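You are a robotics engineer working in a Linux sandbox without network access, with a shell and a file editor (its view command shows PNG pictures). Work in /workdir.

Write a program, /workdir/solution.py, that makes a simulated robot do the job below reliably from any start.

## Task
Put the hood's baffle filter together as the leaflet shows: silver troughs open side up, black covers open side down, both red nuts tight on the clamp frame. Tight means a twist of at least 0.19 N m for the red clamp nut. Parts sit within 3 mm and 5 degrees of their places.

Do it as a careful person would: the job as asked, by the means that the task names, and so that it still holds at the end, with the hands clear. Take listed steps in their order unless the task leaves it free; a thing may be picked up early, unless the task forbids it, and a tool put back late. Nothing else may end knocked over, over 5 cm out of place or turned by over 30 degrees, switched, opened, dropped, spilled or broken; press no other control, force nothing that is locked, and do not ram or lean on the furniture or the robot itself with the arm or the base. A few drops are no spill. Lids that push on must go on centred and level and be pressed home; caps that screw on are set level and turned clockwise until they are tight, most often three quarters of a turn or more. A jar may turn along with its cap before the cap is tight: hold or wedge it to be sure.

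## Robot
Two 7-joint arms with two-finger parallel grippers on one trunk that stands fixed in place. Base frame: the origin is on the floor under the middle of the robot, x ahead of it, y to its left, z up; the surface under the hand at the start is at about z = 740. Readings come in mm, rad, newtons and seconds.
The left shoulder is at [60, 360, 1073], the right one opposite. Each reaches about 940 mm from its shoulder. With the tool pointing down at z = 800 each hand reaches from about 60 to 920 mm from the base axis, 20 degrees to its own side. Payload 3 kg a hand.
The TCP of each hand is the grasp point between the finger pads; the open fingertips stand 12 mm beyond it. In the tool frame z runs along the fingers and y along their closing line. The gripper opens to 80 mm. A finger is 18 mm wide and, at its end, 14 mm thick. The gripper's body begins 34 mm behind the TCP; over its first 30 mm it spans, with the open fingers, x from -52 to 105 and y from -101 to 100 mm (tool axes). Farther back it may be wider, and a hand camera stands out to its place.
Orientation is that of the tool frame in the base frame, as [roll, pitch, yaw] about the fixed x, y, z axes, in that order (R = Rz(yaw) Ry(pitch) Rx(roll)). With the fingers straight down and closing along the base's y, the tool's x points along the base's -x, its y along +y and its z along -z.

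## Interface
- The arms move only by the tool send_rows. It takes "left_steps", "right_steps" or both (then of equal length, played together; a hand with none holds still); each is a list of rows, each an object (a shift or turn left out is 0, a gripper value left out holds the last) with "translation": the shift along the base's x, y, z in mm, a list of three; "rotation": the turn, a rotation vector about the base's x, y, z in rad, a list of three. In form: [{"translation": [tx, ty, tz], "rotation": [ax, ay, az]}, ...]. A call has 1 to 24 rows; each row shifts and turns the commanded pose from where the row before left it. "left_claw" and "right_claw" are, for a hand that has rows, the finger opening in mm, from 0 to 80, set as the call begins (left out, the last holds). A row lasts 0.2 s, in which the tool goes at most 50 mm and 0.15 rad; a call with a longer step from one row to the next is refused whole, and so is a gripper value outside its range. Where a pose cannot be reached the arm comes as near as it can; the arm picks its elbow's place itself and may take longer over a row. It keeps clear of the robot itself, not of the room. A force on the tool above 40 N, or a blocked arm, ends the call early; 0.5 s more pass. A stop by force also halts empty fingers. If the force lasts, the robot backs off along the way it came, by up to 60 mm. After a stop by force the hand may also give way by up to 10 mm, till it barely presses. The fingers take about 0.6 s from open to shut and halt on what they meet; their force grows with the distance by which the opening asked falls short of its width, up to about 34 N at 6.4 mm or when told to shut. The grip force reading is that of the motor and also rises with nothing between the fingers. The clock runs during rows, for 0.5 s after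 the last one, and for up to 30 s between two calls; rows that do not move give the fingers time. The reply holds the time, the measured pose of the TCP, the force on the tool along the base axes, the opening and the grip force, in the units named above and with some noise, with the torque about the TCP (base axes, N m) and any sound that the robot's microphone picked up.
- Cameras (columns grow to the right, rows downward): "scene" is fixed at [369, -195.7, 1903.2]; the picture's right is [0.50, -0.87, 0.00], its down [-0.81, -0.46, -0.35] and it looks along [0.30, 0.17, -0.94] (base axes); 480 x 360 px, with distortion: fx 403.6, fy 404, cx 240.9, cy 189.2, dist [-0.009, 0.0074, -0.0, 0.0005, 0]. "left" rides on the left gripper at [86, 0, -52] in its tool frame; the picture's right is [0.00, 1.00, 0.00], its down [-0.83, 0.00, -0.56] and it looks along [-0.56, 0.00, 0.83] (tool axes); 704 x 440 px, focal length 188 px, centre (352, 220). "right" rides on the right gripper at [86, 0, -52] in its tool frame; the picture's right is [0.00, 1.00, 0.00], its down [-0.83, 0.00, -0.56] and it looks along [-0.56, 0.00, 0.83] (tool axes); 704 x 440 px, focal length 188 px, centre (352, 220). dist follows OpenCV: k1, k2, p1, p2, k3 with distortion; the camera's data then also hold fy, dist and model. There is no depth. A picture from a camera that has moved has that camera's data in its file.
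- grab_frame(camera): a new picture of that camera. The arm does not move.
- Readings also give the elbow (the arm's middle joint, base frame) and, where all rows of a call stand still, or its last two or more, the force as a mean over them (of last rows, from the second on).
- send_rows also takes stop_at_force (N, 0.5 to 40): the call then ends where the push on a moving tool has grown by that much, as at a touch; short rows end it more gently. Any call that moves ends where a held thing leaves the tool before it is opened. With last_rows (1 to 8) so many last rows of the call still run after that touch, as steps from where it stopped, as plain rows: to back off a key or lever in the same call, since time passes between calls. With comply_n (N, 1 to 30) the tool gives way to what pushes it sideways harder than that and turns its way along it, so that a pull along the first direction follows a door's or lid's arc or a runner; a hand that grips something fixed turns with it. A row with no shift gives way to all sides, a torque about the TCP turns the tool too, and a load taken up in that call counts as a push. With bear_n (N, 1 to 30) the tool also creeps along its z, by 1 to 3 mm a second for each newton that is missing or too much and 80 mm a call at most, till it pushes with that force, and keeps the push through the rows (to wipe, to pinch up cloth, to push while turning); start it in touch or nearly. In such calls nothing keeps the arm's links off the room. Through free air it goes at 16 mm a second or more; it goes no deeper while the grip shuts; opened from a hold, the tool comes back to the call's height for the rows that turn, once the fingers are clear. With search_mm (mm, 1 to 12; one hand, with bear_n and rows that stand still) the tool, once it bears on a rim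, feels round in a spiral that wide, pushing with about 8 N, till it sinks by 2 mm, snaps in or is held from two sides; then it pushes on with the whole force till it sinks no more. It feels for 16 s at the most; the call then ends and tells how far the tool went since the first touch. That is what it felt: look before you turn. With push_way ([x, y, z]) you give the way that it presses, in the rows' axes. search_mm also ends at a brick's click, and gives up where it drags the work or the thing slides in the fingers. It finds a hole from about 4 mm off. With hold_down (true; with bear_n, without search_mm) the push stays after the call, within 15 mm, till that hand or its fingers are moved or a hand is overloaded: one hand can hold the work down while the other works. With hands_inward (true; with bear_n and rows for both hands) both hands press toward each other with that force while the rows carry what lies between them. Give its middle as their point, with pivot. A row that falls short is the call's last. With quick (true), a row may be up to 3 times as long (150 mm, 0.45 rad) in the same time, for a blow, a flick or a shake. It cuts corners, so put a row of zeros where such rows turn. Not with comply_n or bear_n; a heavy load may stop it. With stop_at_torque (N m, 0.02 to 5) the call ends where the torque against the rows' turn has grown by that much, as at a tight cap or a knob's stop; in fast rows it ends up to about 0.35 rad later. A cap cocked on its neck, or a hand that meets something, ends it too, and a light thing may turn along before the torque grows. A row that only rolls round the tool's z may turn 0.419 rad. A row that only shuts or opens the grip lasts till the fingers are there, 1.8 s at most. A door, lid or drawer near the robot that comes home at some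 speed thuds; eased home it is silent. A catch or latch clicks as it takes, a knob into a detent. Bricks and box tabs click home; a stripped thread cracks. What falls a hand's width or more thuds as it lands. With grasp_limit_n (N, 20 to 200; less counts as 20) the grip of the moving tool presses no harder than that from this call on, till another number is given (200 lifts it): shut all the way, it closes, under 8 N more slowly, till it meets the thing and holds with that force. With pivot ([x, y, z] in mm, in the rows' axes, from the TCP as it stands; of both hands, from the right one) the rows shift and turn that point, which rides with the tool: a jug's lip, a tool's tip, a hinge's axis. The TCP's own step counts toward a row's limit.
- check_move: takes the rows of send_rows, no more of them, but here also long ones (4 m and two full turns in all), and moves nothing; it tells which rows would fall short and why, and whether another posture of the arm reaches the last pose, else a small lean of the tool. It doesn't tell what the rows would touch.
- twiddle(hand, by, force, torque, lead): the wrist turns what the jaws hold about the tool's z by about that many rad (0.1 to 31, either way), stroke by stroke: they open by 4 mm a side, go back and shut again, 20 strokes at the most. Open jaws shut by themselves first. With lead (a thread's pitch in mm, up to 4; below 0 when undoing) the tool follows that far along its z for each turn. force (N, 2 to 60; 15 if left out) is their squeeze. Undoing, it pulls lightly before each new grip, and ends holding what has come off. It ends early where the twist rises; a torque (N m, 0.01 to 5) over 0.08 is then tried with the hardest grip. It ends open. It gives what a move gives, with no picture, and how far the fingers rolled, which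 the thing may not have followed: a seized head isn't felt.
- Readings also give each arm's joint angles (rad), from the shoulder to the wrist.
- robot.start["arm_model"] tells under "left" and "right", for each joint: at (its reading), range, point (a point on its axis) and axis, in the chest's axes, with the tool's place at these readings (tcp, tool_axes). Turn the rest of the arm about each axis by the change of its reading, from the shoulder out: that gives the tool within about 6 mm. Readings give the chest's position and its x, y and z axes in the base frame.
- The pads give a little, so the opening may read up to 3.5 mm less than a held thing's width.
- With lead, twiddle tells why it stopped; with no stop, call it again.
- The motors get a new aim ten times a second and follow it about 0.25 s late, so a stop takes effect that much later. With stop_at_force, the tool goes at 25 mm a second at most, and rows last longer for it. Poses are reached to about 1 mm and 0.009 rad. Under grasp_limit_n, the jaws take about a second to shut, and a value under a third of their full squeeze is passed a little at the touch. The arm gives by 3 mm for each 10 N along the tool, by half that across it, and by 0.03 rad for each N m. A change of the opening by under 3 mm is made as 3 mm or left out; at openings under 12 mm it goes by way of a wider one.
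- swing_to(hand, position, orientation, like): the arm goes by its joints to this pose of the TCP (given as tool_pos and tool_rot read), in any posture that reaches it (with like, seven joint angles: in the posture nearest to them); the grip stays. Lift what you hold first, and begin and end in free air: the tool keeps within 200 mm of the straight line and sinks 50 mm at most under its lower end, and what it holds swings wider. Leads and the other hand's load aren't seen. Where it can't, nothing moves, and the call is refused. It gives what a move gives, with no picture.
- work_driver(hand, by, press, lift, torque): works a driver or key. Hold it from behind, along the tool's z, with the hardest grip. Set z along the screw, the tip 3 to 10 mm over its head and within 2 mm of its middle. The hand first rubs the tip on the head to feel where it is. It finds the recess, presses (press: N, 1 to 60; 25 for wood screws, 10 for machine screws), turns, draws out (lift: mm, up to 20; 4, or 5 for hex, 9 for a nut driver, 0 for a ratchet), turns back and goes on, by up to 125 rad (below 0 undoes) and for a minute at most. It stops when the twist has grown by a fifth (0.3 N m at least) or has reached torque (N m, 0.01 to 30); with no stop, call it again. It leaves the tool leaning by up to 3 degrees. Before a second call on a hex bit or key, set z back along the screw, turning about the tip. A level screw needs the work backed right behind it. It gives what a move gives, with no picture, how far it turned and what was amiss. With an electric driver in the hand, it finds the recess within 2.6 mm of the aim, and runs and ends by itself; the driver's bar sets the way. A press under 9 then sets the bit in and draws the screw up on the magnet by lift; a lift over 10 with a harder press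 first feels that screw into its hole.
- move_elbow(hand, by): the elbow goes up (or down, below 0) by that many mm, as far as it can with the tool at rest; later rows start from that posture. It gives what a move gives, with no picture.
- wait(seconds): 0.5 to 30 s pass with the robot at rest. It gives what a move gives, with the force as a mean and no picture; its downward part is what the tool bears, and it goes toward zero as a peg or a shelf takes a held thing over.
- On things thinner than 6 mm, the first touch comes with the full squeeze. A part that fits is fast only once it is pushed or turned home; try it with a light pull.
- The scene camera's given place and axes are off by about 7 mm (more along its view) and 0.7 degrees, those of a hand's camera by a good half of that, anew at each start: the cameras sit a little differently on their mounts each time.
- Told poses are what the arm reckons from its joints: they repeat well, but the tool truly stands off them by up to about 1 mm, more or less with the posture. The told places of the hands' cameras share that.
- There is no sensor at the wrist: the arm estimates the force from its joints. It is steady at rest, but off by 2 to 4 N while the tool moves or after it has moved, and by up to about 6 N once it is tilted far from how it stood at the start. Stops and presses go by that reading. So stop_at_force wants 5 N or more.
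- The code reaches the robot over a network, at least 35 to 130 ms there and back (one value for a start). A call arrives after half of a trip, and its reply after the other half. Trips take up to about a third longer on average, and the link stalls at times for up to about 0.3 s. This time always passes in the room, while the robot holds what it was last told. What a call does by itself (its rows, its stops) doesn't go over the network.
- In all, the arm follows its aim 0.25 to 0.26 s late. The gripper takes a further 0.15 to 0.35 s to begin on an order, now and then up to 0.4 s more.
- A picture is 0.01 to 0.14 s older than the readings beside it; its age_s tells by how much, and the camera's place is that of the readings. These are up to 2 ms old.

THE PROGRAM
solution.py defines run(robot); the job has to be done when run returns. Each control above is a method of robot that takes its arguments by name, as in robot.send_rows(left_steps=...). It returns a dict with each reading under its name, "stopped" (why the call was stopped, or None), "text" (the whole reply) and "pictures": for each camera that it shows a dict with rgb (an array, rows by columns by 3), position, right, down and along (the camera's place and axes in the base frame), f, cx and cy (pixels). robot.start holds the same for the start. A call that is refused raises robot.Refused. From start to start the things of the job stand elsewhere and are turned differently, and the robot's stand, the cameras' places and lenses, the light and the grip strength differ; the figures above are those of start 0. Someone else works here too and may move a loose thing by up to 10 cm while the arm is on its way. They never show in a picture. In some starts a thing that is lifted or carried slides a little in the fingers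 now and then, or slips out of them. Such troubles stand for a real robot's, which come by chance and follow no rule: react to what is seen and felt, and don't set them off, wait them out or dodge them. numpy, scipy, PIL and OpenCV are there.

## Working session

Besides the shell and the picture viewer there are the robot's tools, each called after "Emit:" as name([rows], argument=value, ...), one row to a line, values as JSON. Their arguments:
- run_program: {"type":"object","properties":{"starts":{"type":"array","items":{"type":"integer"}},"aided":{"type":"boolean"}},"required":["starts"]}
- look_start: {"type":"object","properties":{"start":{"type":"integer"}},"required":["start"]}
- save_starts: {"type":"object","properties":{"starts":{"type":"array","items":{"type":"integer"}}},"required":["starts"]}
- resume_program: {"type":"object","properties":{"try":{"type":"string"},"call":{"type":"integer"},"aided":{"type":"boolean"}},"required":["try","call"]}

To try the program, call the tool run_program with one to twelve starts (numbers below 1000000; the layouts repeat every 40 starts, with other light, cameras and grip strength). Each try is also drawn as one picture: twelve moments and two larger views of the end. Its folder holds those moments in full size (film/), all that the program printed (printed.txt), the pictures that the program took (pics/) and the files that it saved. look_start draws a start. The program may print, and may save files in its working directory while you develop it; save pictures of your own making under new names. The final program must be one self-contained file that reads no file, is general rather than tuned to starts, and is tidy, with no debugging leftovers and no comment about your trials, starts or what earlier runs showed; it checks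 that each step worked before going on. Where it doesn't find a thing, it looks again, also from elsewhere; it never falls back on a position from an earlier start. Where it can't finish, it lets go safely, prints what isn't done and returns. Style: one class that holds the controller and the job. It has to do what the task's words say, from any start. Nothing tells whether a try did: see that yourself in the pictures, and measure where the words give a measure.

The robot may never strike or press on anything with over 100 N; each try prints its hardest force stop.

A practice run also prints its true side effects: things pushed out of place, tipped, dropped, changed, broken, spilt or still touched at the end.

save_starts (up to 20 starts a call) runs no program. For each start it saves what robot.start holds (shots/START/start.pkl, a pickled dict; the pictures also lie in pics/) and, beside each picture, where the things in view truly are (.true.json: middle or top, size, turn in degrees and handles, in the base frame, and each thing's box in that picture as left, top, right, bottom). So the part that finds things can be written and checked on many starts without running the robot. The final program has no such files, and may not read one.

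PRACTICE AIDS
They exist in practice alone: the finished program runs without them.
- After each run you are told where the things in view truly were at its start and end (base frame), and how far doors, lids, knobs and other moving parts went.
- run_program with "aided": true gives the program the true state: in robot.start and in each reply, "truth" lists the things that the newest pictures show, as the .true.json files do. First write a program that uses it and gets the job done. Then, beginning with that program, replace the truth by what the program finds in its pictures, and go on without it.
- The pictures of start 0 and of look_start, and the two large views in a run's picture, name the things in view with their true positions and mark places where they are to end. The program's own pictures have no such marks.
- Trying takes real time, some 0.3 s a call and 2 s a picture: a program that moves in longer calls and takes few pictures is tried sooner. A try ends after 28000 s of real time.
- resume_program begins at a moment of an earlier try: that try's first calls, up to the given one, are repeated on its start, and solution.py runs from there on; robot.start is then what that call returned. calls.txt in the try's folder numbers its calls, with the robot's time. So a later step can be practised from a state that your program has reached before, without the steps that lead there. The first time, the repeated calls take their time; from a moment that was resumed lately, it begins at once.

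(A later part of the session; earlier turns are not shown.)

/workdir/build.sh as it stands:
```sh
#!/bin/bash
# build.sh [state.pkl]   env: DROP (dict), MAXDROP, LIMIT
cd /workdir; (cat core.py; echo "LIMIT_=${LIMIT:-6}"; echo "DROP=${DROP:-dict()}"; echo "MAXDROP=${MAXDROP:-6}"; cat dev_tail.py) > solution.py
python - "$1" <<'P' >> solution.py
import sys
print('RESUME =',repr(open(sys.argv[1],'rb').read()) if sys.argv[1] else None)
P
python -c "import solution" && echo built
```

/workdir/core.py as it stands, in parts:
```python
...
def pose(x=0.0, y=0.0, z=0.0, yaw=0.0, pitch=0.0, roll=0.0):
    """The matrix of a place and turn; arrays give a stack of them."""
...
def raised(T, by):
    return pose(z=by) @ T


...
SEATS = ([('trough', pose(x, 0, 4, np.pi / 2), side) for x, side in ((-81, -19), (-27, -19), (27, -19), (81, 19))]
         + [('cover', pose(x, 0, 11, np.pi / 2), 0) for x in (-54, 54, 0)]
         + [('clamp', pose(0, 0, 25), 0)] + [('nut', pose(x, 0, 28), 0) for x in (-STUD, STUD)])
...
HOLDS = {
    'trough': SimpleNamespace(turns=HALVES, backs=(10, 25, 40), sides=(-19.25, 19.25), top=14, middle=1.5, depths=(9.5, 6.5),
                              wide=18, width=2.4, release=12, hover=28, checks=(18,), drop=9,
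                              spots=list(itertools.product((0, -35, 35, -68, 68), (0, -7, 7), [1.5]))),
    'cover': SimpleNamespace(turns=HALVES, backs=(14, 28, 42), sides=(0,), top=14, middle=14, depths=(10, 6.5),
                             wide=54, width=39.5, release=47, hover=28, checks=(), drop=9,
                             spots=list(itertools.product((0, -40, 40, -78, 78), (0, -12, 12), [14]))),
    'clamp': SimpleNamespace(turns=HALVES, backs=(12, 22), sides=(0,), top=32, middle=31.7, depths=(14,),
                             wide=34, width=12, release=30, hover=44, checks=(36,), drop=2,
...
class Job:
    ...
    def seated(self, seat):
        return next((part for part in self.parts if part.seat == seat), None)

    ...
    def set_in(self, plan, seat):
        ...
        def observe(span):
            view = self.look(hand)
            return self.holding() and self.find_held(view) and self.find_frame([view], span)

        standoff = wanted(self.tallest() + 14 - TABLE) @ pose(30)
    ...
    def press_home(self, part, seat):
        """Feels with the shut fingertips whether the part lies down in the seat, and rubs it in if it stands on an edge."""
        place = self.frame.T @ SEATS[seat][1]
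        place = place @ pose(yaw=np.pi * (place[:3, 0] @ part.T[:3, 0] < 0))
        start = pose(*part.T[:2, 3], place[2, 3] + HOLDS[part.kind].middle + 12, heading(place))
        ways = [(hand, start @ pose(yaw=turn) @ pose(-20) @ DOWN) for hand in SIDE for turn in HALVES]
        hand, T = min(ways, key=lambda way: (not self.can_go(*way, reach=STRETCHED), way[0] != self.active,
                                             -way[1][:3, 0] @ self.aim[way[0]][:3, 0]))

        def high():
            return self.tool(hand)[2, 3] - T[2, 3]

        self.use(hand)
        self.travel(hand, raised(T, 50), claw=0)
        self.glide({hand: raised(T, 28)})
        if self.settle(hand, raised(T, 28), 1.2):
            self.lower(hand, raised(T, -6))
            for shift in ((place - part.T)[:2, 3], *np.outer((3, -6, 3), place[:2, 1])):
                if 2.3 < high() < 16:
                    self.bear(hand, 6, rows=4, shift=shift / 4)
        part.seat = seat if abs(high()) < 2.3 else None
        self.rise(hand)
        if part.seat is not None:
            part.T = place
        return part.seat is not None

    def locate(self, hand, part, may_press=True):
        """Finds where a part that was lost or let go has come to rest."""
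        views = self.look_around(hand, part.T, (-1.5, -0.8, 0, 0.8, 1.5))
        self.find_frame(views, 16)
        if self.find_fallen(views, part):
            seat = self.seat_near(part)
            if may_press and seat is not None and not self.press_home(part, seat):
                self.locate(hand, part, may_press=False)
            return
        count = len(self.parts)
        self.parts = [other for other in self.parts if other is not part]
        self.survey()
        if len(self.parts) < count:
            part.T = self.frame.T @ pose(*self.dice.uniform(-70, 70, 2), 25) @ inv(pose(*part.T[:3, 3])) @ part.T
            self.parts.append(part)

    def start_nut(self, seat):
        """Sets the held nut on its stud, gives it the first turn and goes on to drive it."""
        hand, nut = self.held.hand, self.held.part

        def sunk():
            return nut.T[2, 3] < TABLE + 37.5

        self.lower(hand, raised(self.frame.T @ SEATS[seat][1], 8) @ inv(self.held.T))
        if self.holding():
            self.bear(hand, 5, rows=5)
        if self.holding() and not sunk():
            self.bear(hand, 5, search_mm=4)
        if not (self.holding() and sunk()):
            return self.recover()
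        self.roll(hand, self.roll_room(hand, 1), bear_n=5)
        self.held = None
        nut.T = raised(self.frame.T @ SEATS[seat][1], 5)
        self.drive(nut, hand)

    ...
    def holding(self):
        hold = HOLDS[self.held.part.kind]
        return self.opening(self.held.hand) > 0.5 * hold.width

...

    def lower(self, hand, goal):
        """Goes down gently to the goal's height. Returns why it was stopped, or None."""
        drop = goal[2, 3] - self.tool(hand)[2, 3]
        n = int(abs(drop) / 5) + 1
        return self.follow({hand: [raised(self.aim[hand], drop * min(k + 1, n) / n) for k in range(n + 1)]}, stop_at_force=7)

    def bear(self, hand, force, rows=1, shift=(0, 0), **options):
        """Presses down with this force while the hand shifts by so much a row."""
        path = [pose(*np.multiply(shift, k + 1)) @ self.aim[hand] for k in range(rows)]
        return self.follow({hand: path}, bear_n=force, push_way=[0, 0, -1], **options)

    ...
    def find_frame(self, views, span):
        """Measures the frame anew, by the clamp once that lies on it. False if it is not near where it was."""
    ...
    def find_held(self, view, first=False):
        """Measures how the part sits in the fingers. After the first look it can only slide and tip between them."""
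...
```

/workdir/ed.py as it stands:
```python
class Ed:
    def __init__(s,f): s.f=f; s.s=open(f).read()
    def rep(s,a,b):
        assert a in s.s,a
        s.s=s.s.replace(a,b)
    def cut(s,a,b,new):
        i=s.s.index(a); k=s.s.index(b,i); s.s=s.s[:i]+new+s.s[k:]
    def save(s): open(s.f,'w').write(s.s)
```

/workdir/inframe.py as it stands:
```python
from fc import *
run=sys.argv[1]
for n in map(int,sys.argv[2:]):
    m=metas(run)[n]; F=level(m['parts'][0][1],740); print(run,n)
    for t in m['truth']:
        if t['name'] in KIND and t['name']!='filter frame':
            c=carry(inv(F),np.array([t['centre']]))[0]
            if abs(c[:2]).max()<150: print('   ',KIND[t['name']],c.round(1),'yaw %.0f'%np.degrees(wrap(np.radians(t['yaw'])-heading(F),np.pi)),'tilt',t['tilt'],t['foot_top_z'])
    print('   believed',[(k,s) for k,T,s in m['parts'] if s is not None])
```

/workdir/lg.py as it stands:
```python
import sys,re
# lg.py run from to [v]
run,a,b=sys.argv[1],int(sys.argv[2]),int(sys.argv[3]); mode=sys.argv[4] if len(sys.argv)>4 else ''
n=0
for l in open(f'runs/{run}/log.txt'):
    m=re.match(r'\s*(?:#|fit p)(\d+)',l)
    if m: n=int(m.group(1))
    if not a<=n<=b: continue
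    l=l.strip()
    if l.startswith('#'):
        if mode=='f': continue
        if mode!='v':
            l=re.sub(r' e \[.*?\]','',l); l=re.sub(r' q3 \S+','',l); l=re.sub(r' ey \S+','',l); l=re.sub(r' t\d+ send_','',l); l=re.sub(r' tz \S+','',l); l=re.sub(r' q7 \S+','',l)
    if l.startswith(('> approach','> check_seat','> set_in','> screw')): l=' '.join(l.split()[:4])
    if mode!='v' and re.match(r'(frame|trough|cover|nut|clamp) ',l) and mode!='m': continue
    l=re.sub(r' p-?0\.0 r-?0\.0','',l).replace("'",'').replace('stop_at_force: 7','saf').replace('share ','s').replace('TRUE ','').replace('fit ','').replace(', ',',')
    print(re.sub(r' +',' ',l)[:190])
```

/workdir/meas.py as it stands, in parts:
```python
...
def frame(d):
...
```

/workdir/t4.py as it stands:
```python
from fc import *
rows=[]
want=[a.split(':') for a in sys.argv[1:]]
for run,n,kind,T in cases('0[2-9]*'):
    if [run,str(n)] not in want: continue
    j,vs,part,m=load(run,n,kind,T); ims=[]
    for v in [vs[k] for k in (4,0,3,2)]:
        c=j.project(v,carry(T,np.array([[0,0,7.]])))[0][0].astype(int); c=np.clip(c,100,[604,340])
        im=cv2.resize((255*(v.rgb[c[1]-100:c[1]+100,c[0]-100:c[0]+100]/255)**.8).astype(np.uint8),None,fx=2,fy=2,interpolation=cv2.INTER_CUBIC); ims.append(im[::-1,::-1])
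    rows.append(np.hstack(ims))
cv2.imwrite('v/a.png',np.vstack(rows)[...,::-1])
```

Emit:
run_program(starts=[4,6,14,16,18,21], aided=true)

```text
start 4: the program ran to its end; ended at 959 s after 593 calls; force stops 0; side effects: none; picture: runs/025_start4/film.png
truly, at the start (base frame, mm): filter frame middle [721.0, 88.0, 760.0], turned 92.0 degrees; silver trough middle [597.0, 330.0, 747.0], turned -70.0 degrees; silver trough middle [749.0, 328.0, 747.0], turned 0.0 degrees; silver trough middle [824.0, 330.0, 747.0], turned 10.0 degrees; silver trough middle [915.0, 288.0, 747.0], turned -1.0 degrees; black cover middle [787.0, 473.0, 747.0], turned -107.0 degrees; black cover middle [803.0, 602.0, 747.0], turned -116.0 degrees; black cover middle [526.0, -117.0, 747.0], turned 114.0 degrees; clamp frame middle [818.0, -193.0, 756.0], turned -98.0 degrees; red clamp nut middle [652.0, -90.0, 747.0], turned 177.0 degrees; red clamp nut middle [858.0, -435.0, 747.0], turned 167.0 degrees
truly, at the end (base frame, mm): filter frame middle [726.0, 89.0, 760.0], turned 98.0 degrees; silver trough middle [737.0, 9.0, 751.0], turned -82.0 degrees; silver trough middle [730.0, 62.0, 751.0], turned -82.0 degrees; silver trough middle [723.0, 116.0, 751.0], turned -82.0 degrees; silver trough middle [716.0, 170.0, 751.0], turned 98.0 degrees; black cover middle [733.0, 36.0, 758.0], turned -82.0 degrees; black cover middle [727.0, 89.0, 758.0], turned -82.0 degrees; black cover middle [720.0, 143.0, 758.0], turned 98.0 degrees; clamp frame middle [726.0, 90.0, 781.0], turned -81.0 degrees; red clamp nut middle [672.0, -7.0, 760.0], turned -178.0 degrees; red clamp nut middle [858.0, -435.0, 747.0], turned 167.0 degrees
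Stopped: dev limit
Not done: nut, nut
t959 calls 593 elbow 447 inject#81 RECOVER#89 drag#132 inject#208 RECOVER#212 UNSEATED#225 drag#250 down#297 inject#316 RECOVER#326 inject#355 RECOVER#364 UNSEATED#388 UNSEATED#413 no_approach#413 no_pick#413 UNSEATED#439 no_approach#439 no_pick#439 no_pick#448 UNSEATED#474 no_approach#474 no_pick#474 drag#474 UNSEATED#499

start 6: the program ran to its end; ended at 783 s after 486 calls; force stops 0; side effects: none; picture: runs/025_start6/film.png
truly, at the start (base frame, mm): filter frame middle [659.0, -18.0, 760.0], turned -96.0 degrees; silver trough middle [434.0, 55.0, 747.0], turned -158.0 degrees; silver trough middle [648.0, 259.0, 747.0], turned -5.0 degrees; silver trough middle [737.0, 218.0, 747.0], turned 16.0 degrees; silver trough middle [824.0, 229.0, 747.0], turned 0.0 degrees; black cover middle [528.0, 359.0, 747.0], turned 34.0 degrees; black cover middle [888.0, 456.0, 747.0], turned -178.0 degrees; black cover middle [522.0, -266.0, 747.0], turned -123.0 degrees; clamp frame middle [739.0, -306.0, 756.0], turned -88.0 degrees; red clamp nut middle [534.0, -374.0, 747.0], turned 83.0 degrees; red clamp nut middle [630.0, -521.0, 747.0], turned 99.0 degrees
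truly, at the end (base frame, mm): filter frame middle [660.0, -25.0, 760.0], turned -96.0 degrees; silver trough middle [669.0, 55.0, 751.0], turned -96.0 degrees; silver trough middle [658.0, -53.0, 751.0], turned -96.0 degrees; silver trough middle [663.0, 1.0, 751.0], turned 84.0 degrees; silver trough middle [824.0, 229.0, 747.0], turned 0.0 degrees; black cover middle [528.0, 359.0, 747.0], turned 34.0 degrees; black cover middle [888.0, 456.0, 747.0], turned -178.0 degrees; black cover middle [522.0, -266.0, 747.0], turned -123.0 degrees; clamp frame middle [739.0, -306.0, 756.0], turned -88.0 degrees; red clamp nut middle [534.0, -374.0, 747.0], turned 83.0 degrees; red clamp nut middle [630.0, -521.0, 747.0], turned 99.0 degrees
Stopped: dev limit
Not done: trough, trough, cover, cover, cover, clamp, nut, nut
t782 calls 486 elbow 387 inject#50 RECOVER#58 no_press_home#80 UNSEATED#105 UNSEATED#105 UNSEATED#131 no_approach#131 no_pick#131 no_press_home#153 UNSEATED#165 UNSEATED#165 no_approach#165 no_pick#165 no_press_home#196 no_press_home#216 UNSEATED#228 UNSEATED#228 no_press_home#262 no_press_home#282 UNSEATED#294 UNSEATED#294

start 14: the program ran to its end; ended at 946 s after 607 calls; force stops 0; side effects: none; picture: runs/025_start14/film.png
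truly, at the start (base frame, mm): filter frame middle [654.0, -11.0, 760.0], turned 163.0 degrees; silver trough middle [507.0, 239.0, 747.0], turned -121.0 degrees; silver trough middle [699.0, 235.0, 747.0], turned -11.0 degrees; silver trough middle [772.0, 221.0, 747.0], turned 1.0 degrees; silver trough middle [857.0, 209.0, 747.0], turned -4.0 degrees; black cover middle [627.0, 381.0, 747.0], turned -103.0 degrees; black cover middle [744.0, 466.0, 747.0], turned -88.0 degrees; black cover middle [509.0, -237.0, 747.0], turned 109.0 degrees; clamp frame middle [793.0, -298.0, 756.0], turned -90.0 degrees; red clamp nut middle [835.0, -521.0, 747.0], turned -73.0 degrees; red clamp nut middle [746.0, -485.0, 747.0], turned 83.0 degrees
truly, at the end (base frame, mm): filter frame middle [654.0, -19.0, 760.0], turned 162.0 degrees; silver trough middle [731.0, -45.0, 751.0], turned 162.0 degrees; silver trough middle [629.0, -11.0, 751.0], turned 162.0 degrees; silver trough middle [680.0, -28.0, 751.0], turned -18.0 degrees; silver trough middle [577.0, 6.0, 751.0], turned 162.0 degrees; black cover middle [603.0, -3.0, 758.0], turned 162.0 degrees; black cover middle [654.0, -19.0, 758.0], turned 162.0 degrees; black cover middle [705.0, -36.0, 758.0], turned -18.0 degrees; clamp frame middle [655.0, -19.0, 781.0], turned 162.0 degrees; red clamp nut middle [548.0, 15.0, 776.0], turned -81.0 degrees; red clamp nut middle [759.0, -54.0, 776.0], turned 66.0 degrees
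The baffle filter is together and both nuts are tight.
t945 calls 607 elbow 399 inject#50 RECOVER#62 drag#136 inject#187 RECOVER#191 UNSEATED#203 inject#291 RECOVER#295 UNSEATED#308 inject#318 RECOVER#322 UNSEATED#335 down#531

start 16: the program ran to its end; ended at 1115 s after 687 calls; force stops 1, the hardest at 40 N; side effects: none; picture: runs/025_start16/film.png
truly, at the start (base frame, mm): filter frame middle [696.0, 130.0, 760.0], turned -94.0 degrees; silver trough middle [523.0, 352.0, 747.0], turned -123.0 degrees; silver trough middle [701.0, 366.0, 747.0], turned -6.0 degrees; silver trough middle [773.0, 364.0, 747.0], turned 0.0 degrees; silver trough middle [854.0, 257.0, 747.0], turned -3.0 degrees; black cover middle [557.0, 451.0, 747.0], turned 89.0 degrees; black cover middle [748.0, 652.0, 747.0], turned -66.0 degrees; black cover middle [608.0, -161.0, 747.0], turned 13.0 degrees; clamp frame middle [795.0, -169.0, 756.0], turned -95.0 degrees; red clamp nut middle [480.0, -211.0, 747.0], turned -131.0 degrees; red clamp nut middle [539.0, -312.0, 747.0], turned -32.0 degrees
truly, at the end (base frame, mm): filter frame middle [697.0, 116.0, 760.0], turned -91.0 degrees; silver trough middle [698.0, 143.0, 751.0], turned -91.0 degrees; silver trough middle [699.0, 197.0, 751.0], turned -91.0 degrees; silver trough middle [697.0, 89.0, 751.0], turned -91.0 degrees; silver trough middle [696.0, 35.0, 751.0], turned -91.0 degrees; black cover middle [697.0, 62.0, 758.0], turned -91.0 degrees; black cover middle [698.0, 116.0, 758.0], turned -91.0 degrees; black cover middle [698.0, 170.0, 758.0], turned 89.0 degrees; clamp frame middle [698.0, 116.0, 781.0], turned -91.0 degrees; red clamp nut middle [700.0, 227.0, 776.0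], turned -117.0 degrees; red clamp nut middle [695.0, 5.0, 776.0], turned -22.0 degrees
The baffle filter is together and both nuts are tight.
t1115 calls 687 elbow 483 RECOVER#50 down#51 inject#77 RECOVER#81 UNSEATED#94 drag#175 no_approach#198 no_pick#198 no_approach#200 no_pick#200 RECOVER#317 down#318 limit_at_40#339 drag#378 inject#404 RECOVER#417 UNSEATED#431 down#465 inject#465 RECOVER#469 UNSEATED#479 inject#490 RECOVER#494 UNSEATED#506

start 18: the program ran to its end; ended at 923 s after 618 calls; force stops 1, the hardest at 40 N; side effects: none; picture: runs/025_start18/film.png
truly, at the start (base frame, mm): filter frame middle [643.0, 140.0, 760.0], turned 21.0 degrees; silver trough middle [550.0, 370.0, 747.0], turned -150.0 degrees; silver trough middle [698.0, 371.0, 747.0], turned -1.0 degrees; silver trough middle [772.0, 371.0, 747.0], turned 1.0 degrees; silver trough middle [859.0, 302.0, 747.0], turned 162.0 degrees; black cover middle [758.0, 493.0, 747.0], turned -91.0 degrees; black cover middle [783.0, 585.0, 747.0], turned 87.0 degrees; black cover middle [525.0, -82.0, 747.0], turned -64.0 degrees; clamp frame middle [784.0, -144.0, 756.0], turned -90.0 degrees; red clamp nut middle [821.0, -304.0, 747.0], turned -31.0 degrees; red clamp nut middle [635.0, -256.0, 747.0], turned -142.0 degrees
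truly, at the end (base frame, mm): filter frame middle [641.0, 138.0, 760.0], turned 21.0 degrees; silver trough middle [716.0, 167.0, 751.0], turned -159.0 degrees; silver trough middle [666.0, 148.0, 751.0], turned -159.0 degrees; silver trough middle [615.0, 128.0, 751.0], turned 21.0 degrees; silver trough middle [565.0, 109.0, 751.0], turned 21.0 degrees; black cover middle [692.0, 157.0, 758.0], turned -159.0 degrees; black cover middle [640.0, 138.0, 758.0], turned 21.0 degrees; black cover middle [591.0, 118.0, 758.0], turned -159.0 degrees; clamp frame middle [640.0, 138.0, 781.0], turned -159.0 degrees; red clamp nut middle [537.0, 98.0, 776.0], turned -23.0 degrees; red clamp nut middle [744.0, 178.0, 776.0], turned -159.0 degrees
The baffle filter is together and both nuts are tight.
t923 calls 618 elbow 450 limit_at_40#66 inject#79 RECOVER#90 drag#142 inject#160 RECOVER#165 UNSEATED#178 inject#222 RECOVER#226 UNSEATED#238 inject#247 RECOVER#251 UNSEATED#264 inject#301 RECOVER#305 UNSEATED#318 down#422

start 21: the program ran to its end; ended at 985 s after 602 calls; force stops 0; side effects: none; picture: runs/025_start21/film.png
truly, at the start (base frame, mm): filter frame middle [758.0, 73.0, 760.0], turned -98.0 degrees; silver trough middle [456.0, 288.0, 747.0], turned -104.0 degrees; silver trough middle [679.0, 335.0, 747.0], turned 8.0 degrees; silver trough middle [782.0, 308.0, 747.0], turned 7.0 degrees; silver trough middle [927.0, 427.0, 747.0], turned -169.0 degrees; black cover middle [724.0, 470.0, 747.0], turned -100.0 degrees; black cover middle [663.0, 587.0, 747.0], turned -103.0 degrees; black cover middle [493.0, 77.0, 747.0], turned -149.0 degrees; clamp frame middle [753.0, -210.0, 756.0], turned -94.0 degrees; red clamp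 nut middle [477.0, -383.0, 747.0], turned -11.0 degrees; red clamp nut middle [605.0, -98.0, 747.0], turned 104.0 degrees
truly, at the end (base frame, mm): filter frame middle [757.0, 71.0, 760.0], turned -97.0 degrees; silver trough middle [768.0, 152.0, 751.0], turned -97.0 degrees; silver trough middle [761.0, 98.0, 751.0], turned 83.0 degrees; silver trough middle [747.0, -9.0, 751.0], turned 83.0 degrees; black cover middle [750.0, 18.0, 758.0], turned -97.0 degrees; black cover middle [757.0, 71.0, 758.0], turned -97.0 degrees; black cover middle [764.0, 125.0, 758.0], turned -97.0 degrees; clamp frame middle [757.0, 71.0, 781.0], turned -97.0 degrees; red clamp nut middle [743.0, -39.0, 776.0], turned -31.0 degrees; red clamp nut middle [771.0, 181.0, 776.0], turned 111.0 degrees
The baffle filter is together and both nuts are tight.
t984 calls 602 elbow 465 RECOVER#79 down#80 RECOVER#118 down#119 RECOVER#178 down#179 drag#243 drag#340 down#389 inject#389 RECOVER#393 UNSEATED#405
```

```bash
cd /workdir && for s in 4 6 14 16 18 21; do echo -n "$s: "; grep -h TOUCH runs/025_start$s/log.txt | awk '{printf "%s%s(%s) ", substr($2,1,2),$3,$NF}'; echo; done; python lg.py 025_start6 58 140 f | cut -c1-140 | grep -v "^p[0-9]* frame"; python lg.py 025_start6 70 82 | cut -c1-140; grep -h -B12 "limit at 40" runs/025_start1[68]/log.txt | cut -c1-210 | grep -v "fit p" | sed -E 's/ e \[[^]]*\]//; s/ +/ /g' | awk 'NR%1==0' | grep -B4 "limit at"
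```

```text
4: tr1.0(0) tr1.0(0) tr1.1(0) tr1.0(0) co-0.4(0) co-0.1(0) co-0.1(0) cl0.3(0) 
6: tr2.8(0) tr2.5(0) tr2.6(0) tr2.5(0) tr2.8(0) tr2.7(0) tr2.6(0) tr2.7(0) tr1.5(0) tr2.3(0) tr2.6(0) tr2.6(0) 
14: tr1.7(0) tr1.6(0) tr1.8(0) tr1.6(0) co0.1(0) co0.2(0) co0.6(0) cl0.9(0) 
16: tr2.2(0) tr2.0(0) tr2.2(0) tr2.1(0) co0.5(0) tr2.2(0) co0.4(0) tr2.2(0) co0.6(0) co0.5(0) cl1.4(0) 
18: tr2.1(0) tr2.0(0) tr2.1(0) tr2.2(0) co0.6(0) co0.5(0) co0.7(0) cl1.2(0) 
21: tr1.1(0) tr1.0(0) tr1.4(0) tr1.2(0) tr1.0(0) tr1.2(0) tr1.0(0) tr1.2(0) co-0.4(0) co-0.5(0) co-0.5(0) cl-0.1(0) 
FALLEN p71 trough True (668.3 62.5 746.0|y174.3 p-1.0 r-8.5) d[ 1.3 -0.5 1.9] yaw 0.3 tilt 0
> press_home 0
>> stopped in row 8 (left hand): the force on the tool changed by as much as was asked; the commanded pose now lies on the rows line,as far 
TOUCH trough 2.8 d[-0.2 -1.4 0. ] yaw -0.2 tilt 0
< press_home FAILED
> locate left
FALLEN p92 trough False (668.3 62.5 746.0|y174.3 p-1.0 r-8.5) d[-0.7 -1.5 1.9] yaw 0.3 tilt 0
> survey
mat [580,-611,220,1078] leaflet (970.0 -14.0 740.0|y0.0)
< UNSEATED
< UNSEATED
> pick right trough grip(-10.0 -19.2 16.5|y-0.0) at(618.2 -12.2 765.0|y78.3 p-1.0 r-8.5)
> approach right trough
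p107 trough (618.4 -16.2 764.6|y81.7 p-0.6 r-6.0) s0.28 d[-51.3 -79.2 20.6] yaw 87.7 tilt 0
> locate right
FALLEN p118 trough False (618.2 -12.2 765.0|y78.3 p-1.0 r-8.5) d[-51.9 -75.1 20.9] yaw 84.3 tilt 0
> survey
mat [580,-641,220,1078] leaflet (970.0 -14.0 740.0|y0.0)
< UNSEATED
< approach FAILED
< pick FAILED
> pick left trough grip(-10.0 -19.3 16.5|y-0.0) at(682.1 23.8 765.0|y-17.7 p-1.0 r-8.5)
> approach left trough
p133 trough (679.2 22.2 763.7|y-13.6 p0.0 r-8.0) s0.18 d[ 10.5 -39.9 19.6] yaw -7.6 tilt 0
> locate left
#70 l7 (668.3 61.4 860.4|y59.7 p0.2 r0.1) o 79.9 F [1.8,0.0,0.7] {left_claw: 80}
p71 frame (660.1 -19.0 739.9|y-96.2 p0.0 r0.1) s0.55 d[ 1. -1. -0.1] yaw -0.2 tilt 0
FALLEN p71 trough True (668.3 62.5 746.0|y174.3 p-1.0 r-8.5) d[ 1.3 -0.5 1.9] yaw 0.3 tilt 0
> press_home 0
#72 t124 swing l0 (667.8 61.1 860.2|y59.6 p-0.1 r0.1) o 79.9 F [0.1,-0.8,2.1]
#73 l11 (649.3 65.1 807.1|y-6.1 p0.2 r-0.1) o 0.0 F [0.9,-0.7,2.1] {left_claw: 0}
#74 l3 (648.8 64.9 785.2|y-6.0 p0.3 r-0.1) o 0.0 F [1.1,0.4,0.6]
#75 l8 (650.2 65.0 760.2|y-6.0 p0.2 r-0.1) o 0.0 F [0.9,0.6,2.3] {saf}
>> stopped in row 8 (left hand): the force on the tool changed by as much as was asked; the commanded pose now lies on the rows line,as far 
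#76 l4 (650.9 64.7 760.0|y-6.0 p0.2 r-0.1) o 0.0 F [-0.8,2.2,5.8] {bear_n: 6}
#77 l4 (651.1 62.5 760.2|y-6.0 p0.1 r-0.1) o 0.0 F [0.9,2.8,7.0] {bear_n: 6}
#78 l4 (651.1 65.2 760.3|y-6.1 p0.1 r-0.2) o 0.0 F [0.4,-1.7,5.8] {bear_n: 6}
#79 l4 (651.2 65.1 760.3|y-6.0 p0.1 r-0.1) o 0.0 F [0.8,2.4,6.2] {bear_n: 6}
TOUCH trough 2.8 d[-0.2 -1.4 0. ] yaw -0.2 tilt 0
#80 l9 (651.0 64.9 857.8|y-6.0 p0.2 r-0.1) o 0.0 F [0.4,-0.2,0.4]
< press_home FAILED
> locate left
#81 l16 (667.5 61.8 857.8|y-111.9 p-0.1 r-0.1) o 79.9 F [0.5,-0.4,1.6] {left_claw: 80}
 #336 t518 send_ l14 (679.8 102.5 807.8|y-4.1 p0.0 r0.2) o 0.0 F [0.3, -2.0, 0.4] tz -0.01 q3 0.15 q7 0.42 ey 278 {'left_claw': 0}
 #337 t519 send_ l3 (679.4 102.5 786.1|y-4.1 p-0.1 r0.2) o 0.0 F [0.5, -1.9, 0.1] tz -0.02 q3 0.15 q7 0.43 ey 277 
 #338 t520 send_ l3 (679.1 101.3 786.0|y-4.1 p0.0 r-0.2) o 0.0 F [0.3, -2.7, -0.7] tz -0.04 q3 0.15 q7 0.42 ey 277 
 #339 t522 send_ l8 (679.5 101.5 759.7|y-4.0 p0.0 r-0.2) o 0.4 F [0.1, -1.0, -0.2] tz -0.01 q3 0.14 q7 0.43 ey 273 {'stop_at_force': 7}
 >> stopped in row 7 (left hand): the force on the tool passed its limit at 40 N (the readings are from after the stop); the commanded pose is now the measured one
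--
 #63 t104 send_ l4 (710.0 188.1 807.4|y-69.4 p0.0 r0.1) o 0.0 F [-0.7, 0.1, 0.3] tz 0.19 q3 0.11 q7 -0.88 ey 308 {'left_claw': 0}
 #64 t105 send_ l3 (710.1 188.4 784.8|y-69.4 p0.0 r0.0) o 0.0 F [-1.3, 0.7, -0.3] tz 0.14 q3 0.11 q7 -0.88 ey 307 
 #65 t106 send_ l3 (710.4 186.7 785.7|y-69.3 p-0.1 r0.1) o 0.0 F [1.4, 2.1, 0.6] tz 0.05 q3 0.11 q7 -0.88 ey 305 
 #66 t108 send_ l8 (711.2 186.6 759.6|y-69.3 p-0.1 r0.1) o 0.0 F [0.6, -0.6, -1.2] tz 0.12 q3 0.10 q7 -0.87 ey 303 {'stop_at_force': 7}
 >> stopped in row 7 (left hand): the force on the tool passed its limit at 40 N (the readings are from after the stop); the commanded pose is now the measured one
```

```bash
cd /workdir && python lg.py 025_start4 376 480 f | cut -c1-140 | grep -v "^p[0-9]* frame" | head -50; python inframe.py 025_start4 413 | grep nut; python t4.py 025_start4:413 025_start6:92
```

```text
p376 clamp (721.5 87.5 765.3|y92.1) s0.51 d[-0.5 -0.5 0. ] yaw 0.1 tilt 0
FALLEN p376 nut False (717.1 -21.2 809.9|y24.5 p-0.0 r0.4) d[ 52.1 -17.3 57.4] yaw 27.5 tilt 90
> survey
mat [679,-512,313,1174] leaflet (1051.0 82.0 740.0|y0.0)
< UNSEATED
> pick right nut grip(0.0 0.0 14.5|y-112.5) at(703.4 58.3 765.0|y119.6 p-0.0 r0.4)
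> approach right nut
p390 nut (703.4 56.2 764.4|y119.6 p-0.2 r2.2) s0.33 d[38.6 60.3 11.9] yaw -57.4 tilt 90
> locate right
p401 clamp (722.3 87.4 764.9|y92.2 p0.2 r-0.0) s0.66 d[ 0.3 -0.5 -0.3] yaw 0.2 tilt 0
FALLEN p401 nut False (703.4 58.3 765.0|y119.6 p-0.0 r0.4) d[38.4 62.3 12.5] yaw -57.4 tilt 90
> survey
mat [679,-512,313,1174] leaflet (1051.0 82.0 740.0|y0.0)
< UNSEATED
< approach FAILED
< pick FAILED
> pick left nut grip(0.0 0.0 14.5|y135.0) at(762.4 124.0 765.0|y-148.1 p-0.0 r0.4)
> approach left nut
p415 nut (765.5 122.2 765.0|y-148.1 p-0.0 r1.2) s0.29 d[100.4 126.3 12.5] yaw 34.9 tilt 90
> locate left
p427 clamp (720.9 87.4 764.8|y92.2 p-0.1 r-0.0) s0.63 d[-1.1 -0.6 -0.4] yaw 0.2 tilt 0
FALLEN p427 nut False (762.4 124.0 765.0|y-148.1 p-0.0 r0.4) d[ 97.4 128.1 12.5] yaw 34.9 tilt 90
> survey
mat [679,-512,313,1174] leaflet (1051.0 82.0 740.0|y0.0)
< UNSEATED
< approach FAILED
< pick FAILED
> pick left nut grip(0.0 0.0 14.5|y-22.5) at(720.7 93.0 765.0|y-56.0 p-0.0 r0.4)
> approach left nut
p441 nut (724.2 93.4 764.9|y-56.0 p-0.1 r0.7) s0.49 d[59.1 97.4 12.4] yaw -53.0 tilt 90
p443 nut (724.7 96.6 764.8|y-56.0 p-0.0 r1.4) s0.55 d[ 59.6 100.5 12.3] yaw -53.0 tilt 90
< pick FAILED
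> pick left nut grip(0.0 0.0 14.5|y-0.0) at(724.7 96.6 764.8|y-56.0 p-0.0 r1.4)
> approach left nut
p450 nut (726.8 99.6 764.6|y-56.0 p-0.2 r3.1) s0.36 d[ 54.4 106.3 12.1] yaw -58.0 tilt 90
> locate left
p462 clamp (725.7 89.0 765.1|y98.1 p-0.1 r-0.0) s0.56 d[-0.3 -1. -0.1] yaw -0.9 tilt 0
FALLEN p462 nut False (724.7 96.6 764.8|y-56.0 p-0.0 r1.4) d[ 52.6 103.5 12.3] yaw -58.0 tilt 90
> survey
mat [679,-509,313,1174] leaflet (1051.0 82.0 740.0|y0.0)
< UNSEATED
< approach FAILED
< pick FAILED
> drag left nut grip(-6.3 3.6 28.1|y150.0 p-8.0 r0.0) at(718.3 75.0 765.0|y45.1 p-0.0 r1.4) shift[17. 42.]
> approach left nut
p476 nut (724.4 76.3 764.4|y45.1 p0.1 r1.7) s0.36 d[52.6 83.1 11.8] yaw 43.1 tilt 90
> locate leftTraceback (most recent call last):
  File "/workdir/inframe.py", line 4, in <module>
    m=metas(run)[n]; F=level(m['parts'][0][1],740); print(run,n)
      ~~~~~~~~~~^^^
KeyError: 413
```

View /workdir/v/a.png

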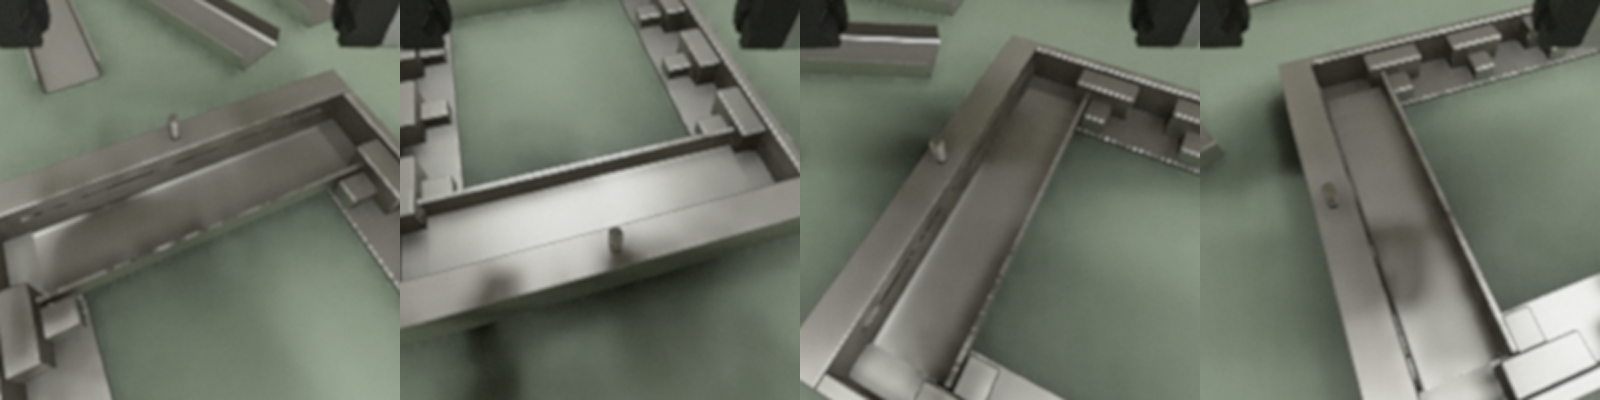

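```bash
cd /workdir && F='grep -v ^p[0-9]*.frame'; (python lg.py 025_start21 70 80 f; python lg.py 025_start21 112 119 f;  python lg.py 025_start21 170 179 f; echo; python lg.py 025_start16 44 51 f;  python lg.py 025_start16 172 204 f; python lg.py 025_start16 305 318 f) | cut -c1-140
```

```text
p70 trough (781.5 308.2 740.0|y96.5) s0.99 d[-0.5 0.2 0. ] yaw -0.5 tilt 0
p72 trough (781.7 308.0 740.0|y96.5) s0.99 d[-0.3 -0. 0. ] yaw -0.5 tilt 0
p77 held trough (781.2 308.1 791.9|y96.3 p-0.1 r-0.2) s0.59 ch 0.2 d[-0.8 0.1 -0.1] yaw 0.3 tilt 0
> set_in left trough
p79 held trough (731.3 103.9 793.6|y172.4 p-0.1 r0.1) s0.34 ch 0.0 d[-1.7 -0.1 0.6] yaw 0.4 tilt 0
> recover
> set_down
p113 held trough (735.3 107.6 793.0|y171.8 p0.5 r0.1) s0.44 ch 0.2 d[-0.7 -0.4 0. ] yaw -0.2 tilt 1
p113 frame (757.3 73.4 740.6|y-97.8 p0.1 r-0.1) s0.80 d[-0.7 0.4 0.6] yaw 0.2 tilt 0
p118 held trough (760.9 100.3 768.5|y172.2 p-0.3 r-0.0) s0.33 ch 0.0 d[-1.1 0.3 -0.5] yaw 0.2 tilt 1
> recover
> set_down
p171 trough (678.9 334.8 740.0|y97.9) s0.95 d[-0.1 -0.2 0. ] yaw -0.1 tilt 0
p176 held trough (677.6 335.1 791.6|y97.7 p-0.0 r-0.1) s0.92 ch 1.0 d[-0.4 0.1 0.6] yaw -0.3 tilt 0
> set_in left trough
p178 held trough (724.7 51.3 793.1|y172.0 p0.1 r0.1) s0.31 ch 0.0 d[-1.3 -0.7 0.1] yaw 0.0 tilt 1
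> recover
> set_down

p48 held trough (523.0 351.3 791.3|y147.4 p-0.1 r-0.1) s0.48 ch 1.5 d[1. 0.2 0.3] yaw 0.4 tilt 0
> set_in left trough
p50 held trough (672.6 208.6 793.6|y176.9 p-0.1 r0.0) s0.34 ch 0.0 d[1.6 0.6 0.6] yaw -0.1 tilt 0
> recover
> set_down
>> stopped in row 7 (left hand): the force on the tool changed by as much as was asked; the commanded pose now lies on the rows line,as far 
TOUCH trough 2.2 d[0.8 1.3 0. ] yaw 0.0 tilt 0
> drag left trough grip(-1.4 1.6 15.4|y-105.0 p-15.0 r0.0) at(859.0 259.0 740.0|y87.0) shift[-50. 120.]
> approach left trough
p177 trough (855.1 257.7 740.0|y86.9) s0.91 d[1.1 0.7 0. ] yaw -0.1 tilt 0
p179 trough (855.2 257.8 740.0|y86.7) s0.82 d[1.2 0.8 0. ] yaw -0.3 tilt 0
> pick left trough grip(-10.0 19.2 19.5|y-0.0) at(805.5 377.9 740.0|y86.7)
> approach left trough
p186 trough (808.5 400.8 740.0|y85.7) s0.25 d[ -3.5 -52.2 0. ] yaw -0.3 tilt 0
> survey
mat [727,-461,253,1126] leaflet (1012.0 187.0 740.0|y-1.0)
< approach FAILED
< pick FAILED
> pick left trough grip(-10.0 19.2 19.5|y-0.0) at(814.0 445.0 740.0|y84.0)
> approach left trough
p200 trough (812.2 453.7 740.0|y85.6) s0.95 d[0.2 0.7 0. ] yaw -0.4 tilt 0
< approach FAILED
< pick FAILED
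> pick left trough grip(-10.0 19.2 19.5|y0.0) at(812.2 453.7 740.0|y85.6)
> approach left trough
p202 trough (812.2 453.6 740.0|y85.6) s0.94 d[0.2 0.6 0. ] yaw -0.4 tilt 0
p204 trough (812.4 453.8 740.0|y85.5) s0.93 d[0.4 0.8 0. ] yaw -0.5 tilt 0
p305 held cover (693.9 77.0 768.1|y176.3) s0.75 ch 0.4 d[ 1.9 0. -1.9] yaw 0.3 tilt 1
p305 frame (697.4 131.1 740.7|y-93.7) s0.71 d[1.4 1.1 0.7] yaw 0.3 tilt 0
>> stopped in row 5 (left hand): the force on the tool changed by as much as was asked; the commanded pose now lies on the rows line,as far 
p307 held cover (693.5 76.8 756.2|y176.4 p3.4 r-0.1) s0.98 ch 6.2 d[ 0.1 0.8 -1.8] yaw 0.4 tilt 4
p309 held cover (693.2 76.9 776.6|y176.4 p3.4 r-0.1) s0.91 ch 0.3 d[-0.2 -0.1 -1.4] yaw 0.4 tilt 4
p309 frame (697.4 131.0 740.7|y-93.9 p0.1 r0.0) s0.75 d[1.4 1. 0.7] yaw 0.1 tilt 0
p313 held cover (693.5 77.1 768.3|y175.9 p0.2 r-0.2) s0.92 ch 0.4 d[-0.5 0.1 -1.7] yaw -0.1 tilt 1
p313 frame (697.4 131.1 740.6|y-94.0 p0.1 r-0.0) s0.70 d[1.4 1. 0.6] yaw 0.0 tilt 0
>> stopped in row 5 (left hand): the force on the tool changed by as much as was asked; the commanded pose now lies on the rows line,as far 
p315 held cover (696.1 77.0 755.5|y175.9 p2.7 r-0.2) s0.81 ch 4.2 d[ 0.8 0. -2.5] yaw -0.1 tilt 4
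p317 held cover (696.3 76.9 775.8|y175.9 p2.8 r-0.2) s0.82 ch 0.1 d[ 0.9 -0.1 -2.2] yaw -0.1 tilt 4
p317 frame (697.5 131.0 740.6|y-94.0 p0.1 r-0.0) s0.72 d[1.5 1. 0.6] yaw 0.0 tilt 0
> recover
> set_down
```

```bash
cd /workdir && cat > e1.py <<'E'
from ed import Ed
e=Ed('core.py')
e.rep("middle=1.5,","middle=3.3,"); e.rep("middle=14,","middle=14.2,"); e.rep("middle=31.7,","middle=32.4,")
e.rep("""            self.lower(hand, raised(T, -6))
            for shift in ((place - part.T)[:2, 3], *np.outer((3, -6, 3), place[:2, 1])):
                if 2.3 < high() < 16:
""","""            if not self.lower(hand, raised(T, 13)):
                self.lower(hand, raised(T, 2), step=2)
                self.bear(hand, 6, rows=4)
            for shift in ((place - part.T)[:2, 3], *np.outer((3, -6, 3), place[:2, 1])):
                if 2.3 < high() < 15:
""")
e.rep("def lower(self, hand, goal):","def lower(self, hand, goal, step=5):")
e.rep("n = int(abs(drop) / 5) + 1","n = int(abs(drop) / step) + 1")
e.cut("        if len(self.parts) < count:","    def start_nut","""        if len(self.parts) < count:
            self.parts.append(part)
            for seat, (kind, place, _) in enumerate(SEATS):
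                part.T = self.frame.T @ place
                if may_press and kind == part.kind != 'nut' and not self.seated(seat) and self.press_home(part, seat):
                    return
            part.T = self.frame.T @ pose(*self.dice.uniform(-70, 70, 2), 25, self.dice.uniform(0, np.pi))

""")
e.rep("""            return self.holding() and self.find_held(view) and self.find_frame([view], span)
""","""            if self.holding():
                self.find_held(view)
            return self.holding() and self.find_frame([view], span)
""")
e.save()
E
python e1.py; LIMIT=10 ./build.sh
```

```text
built
```

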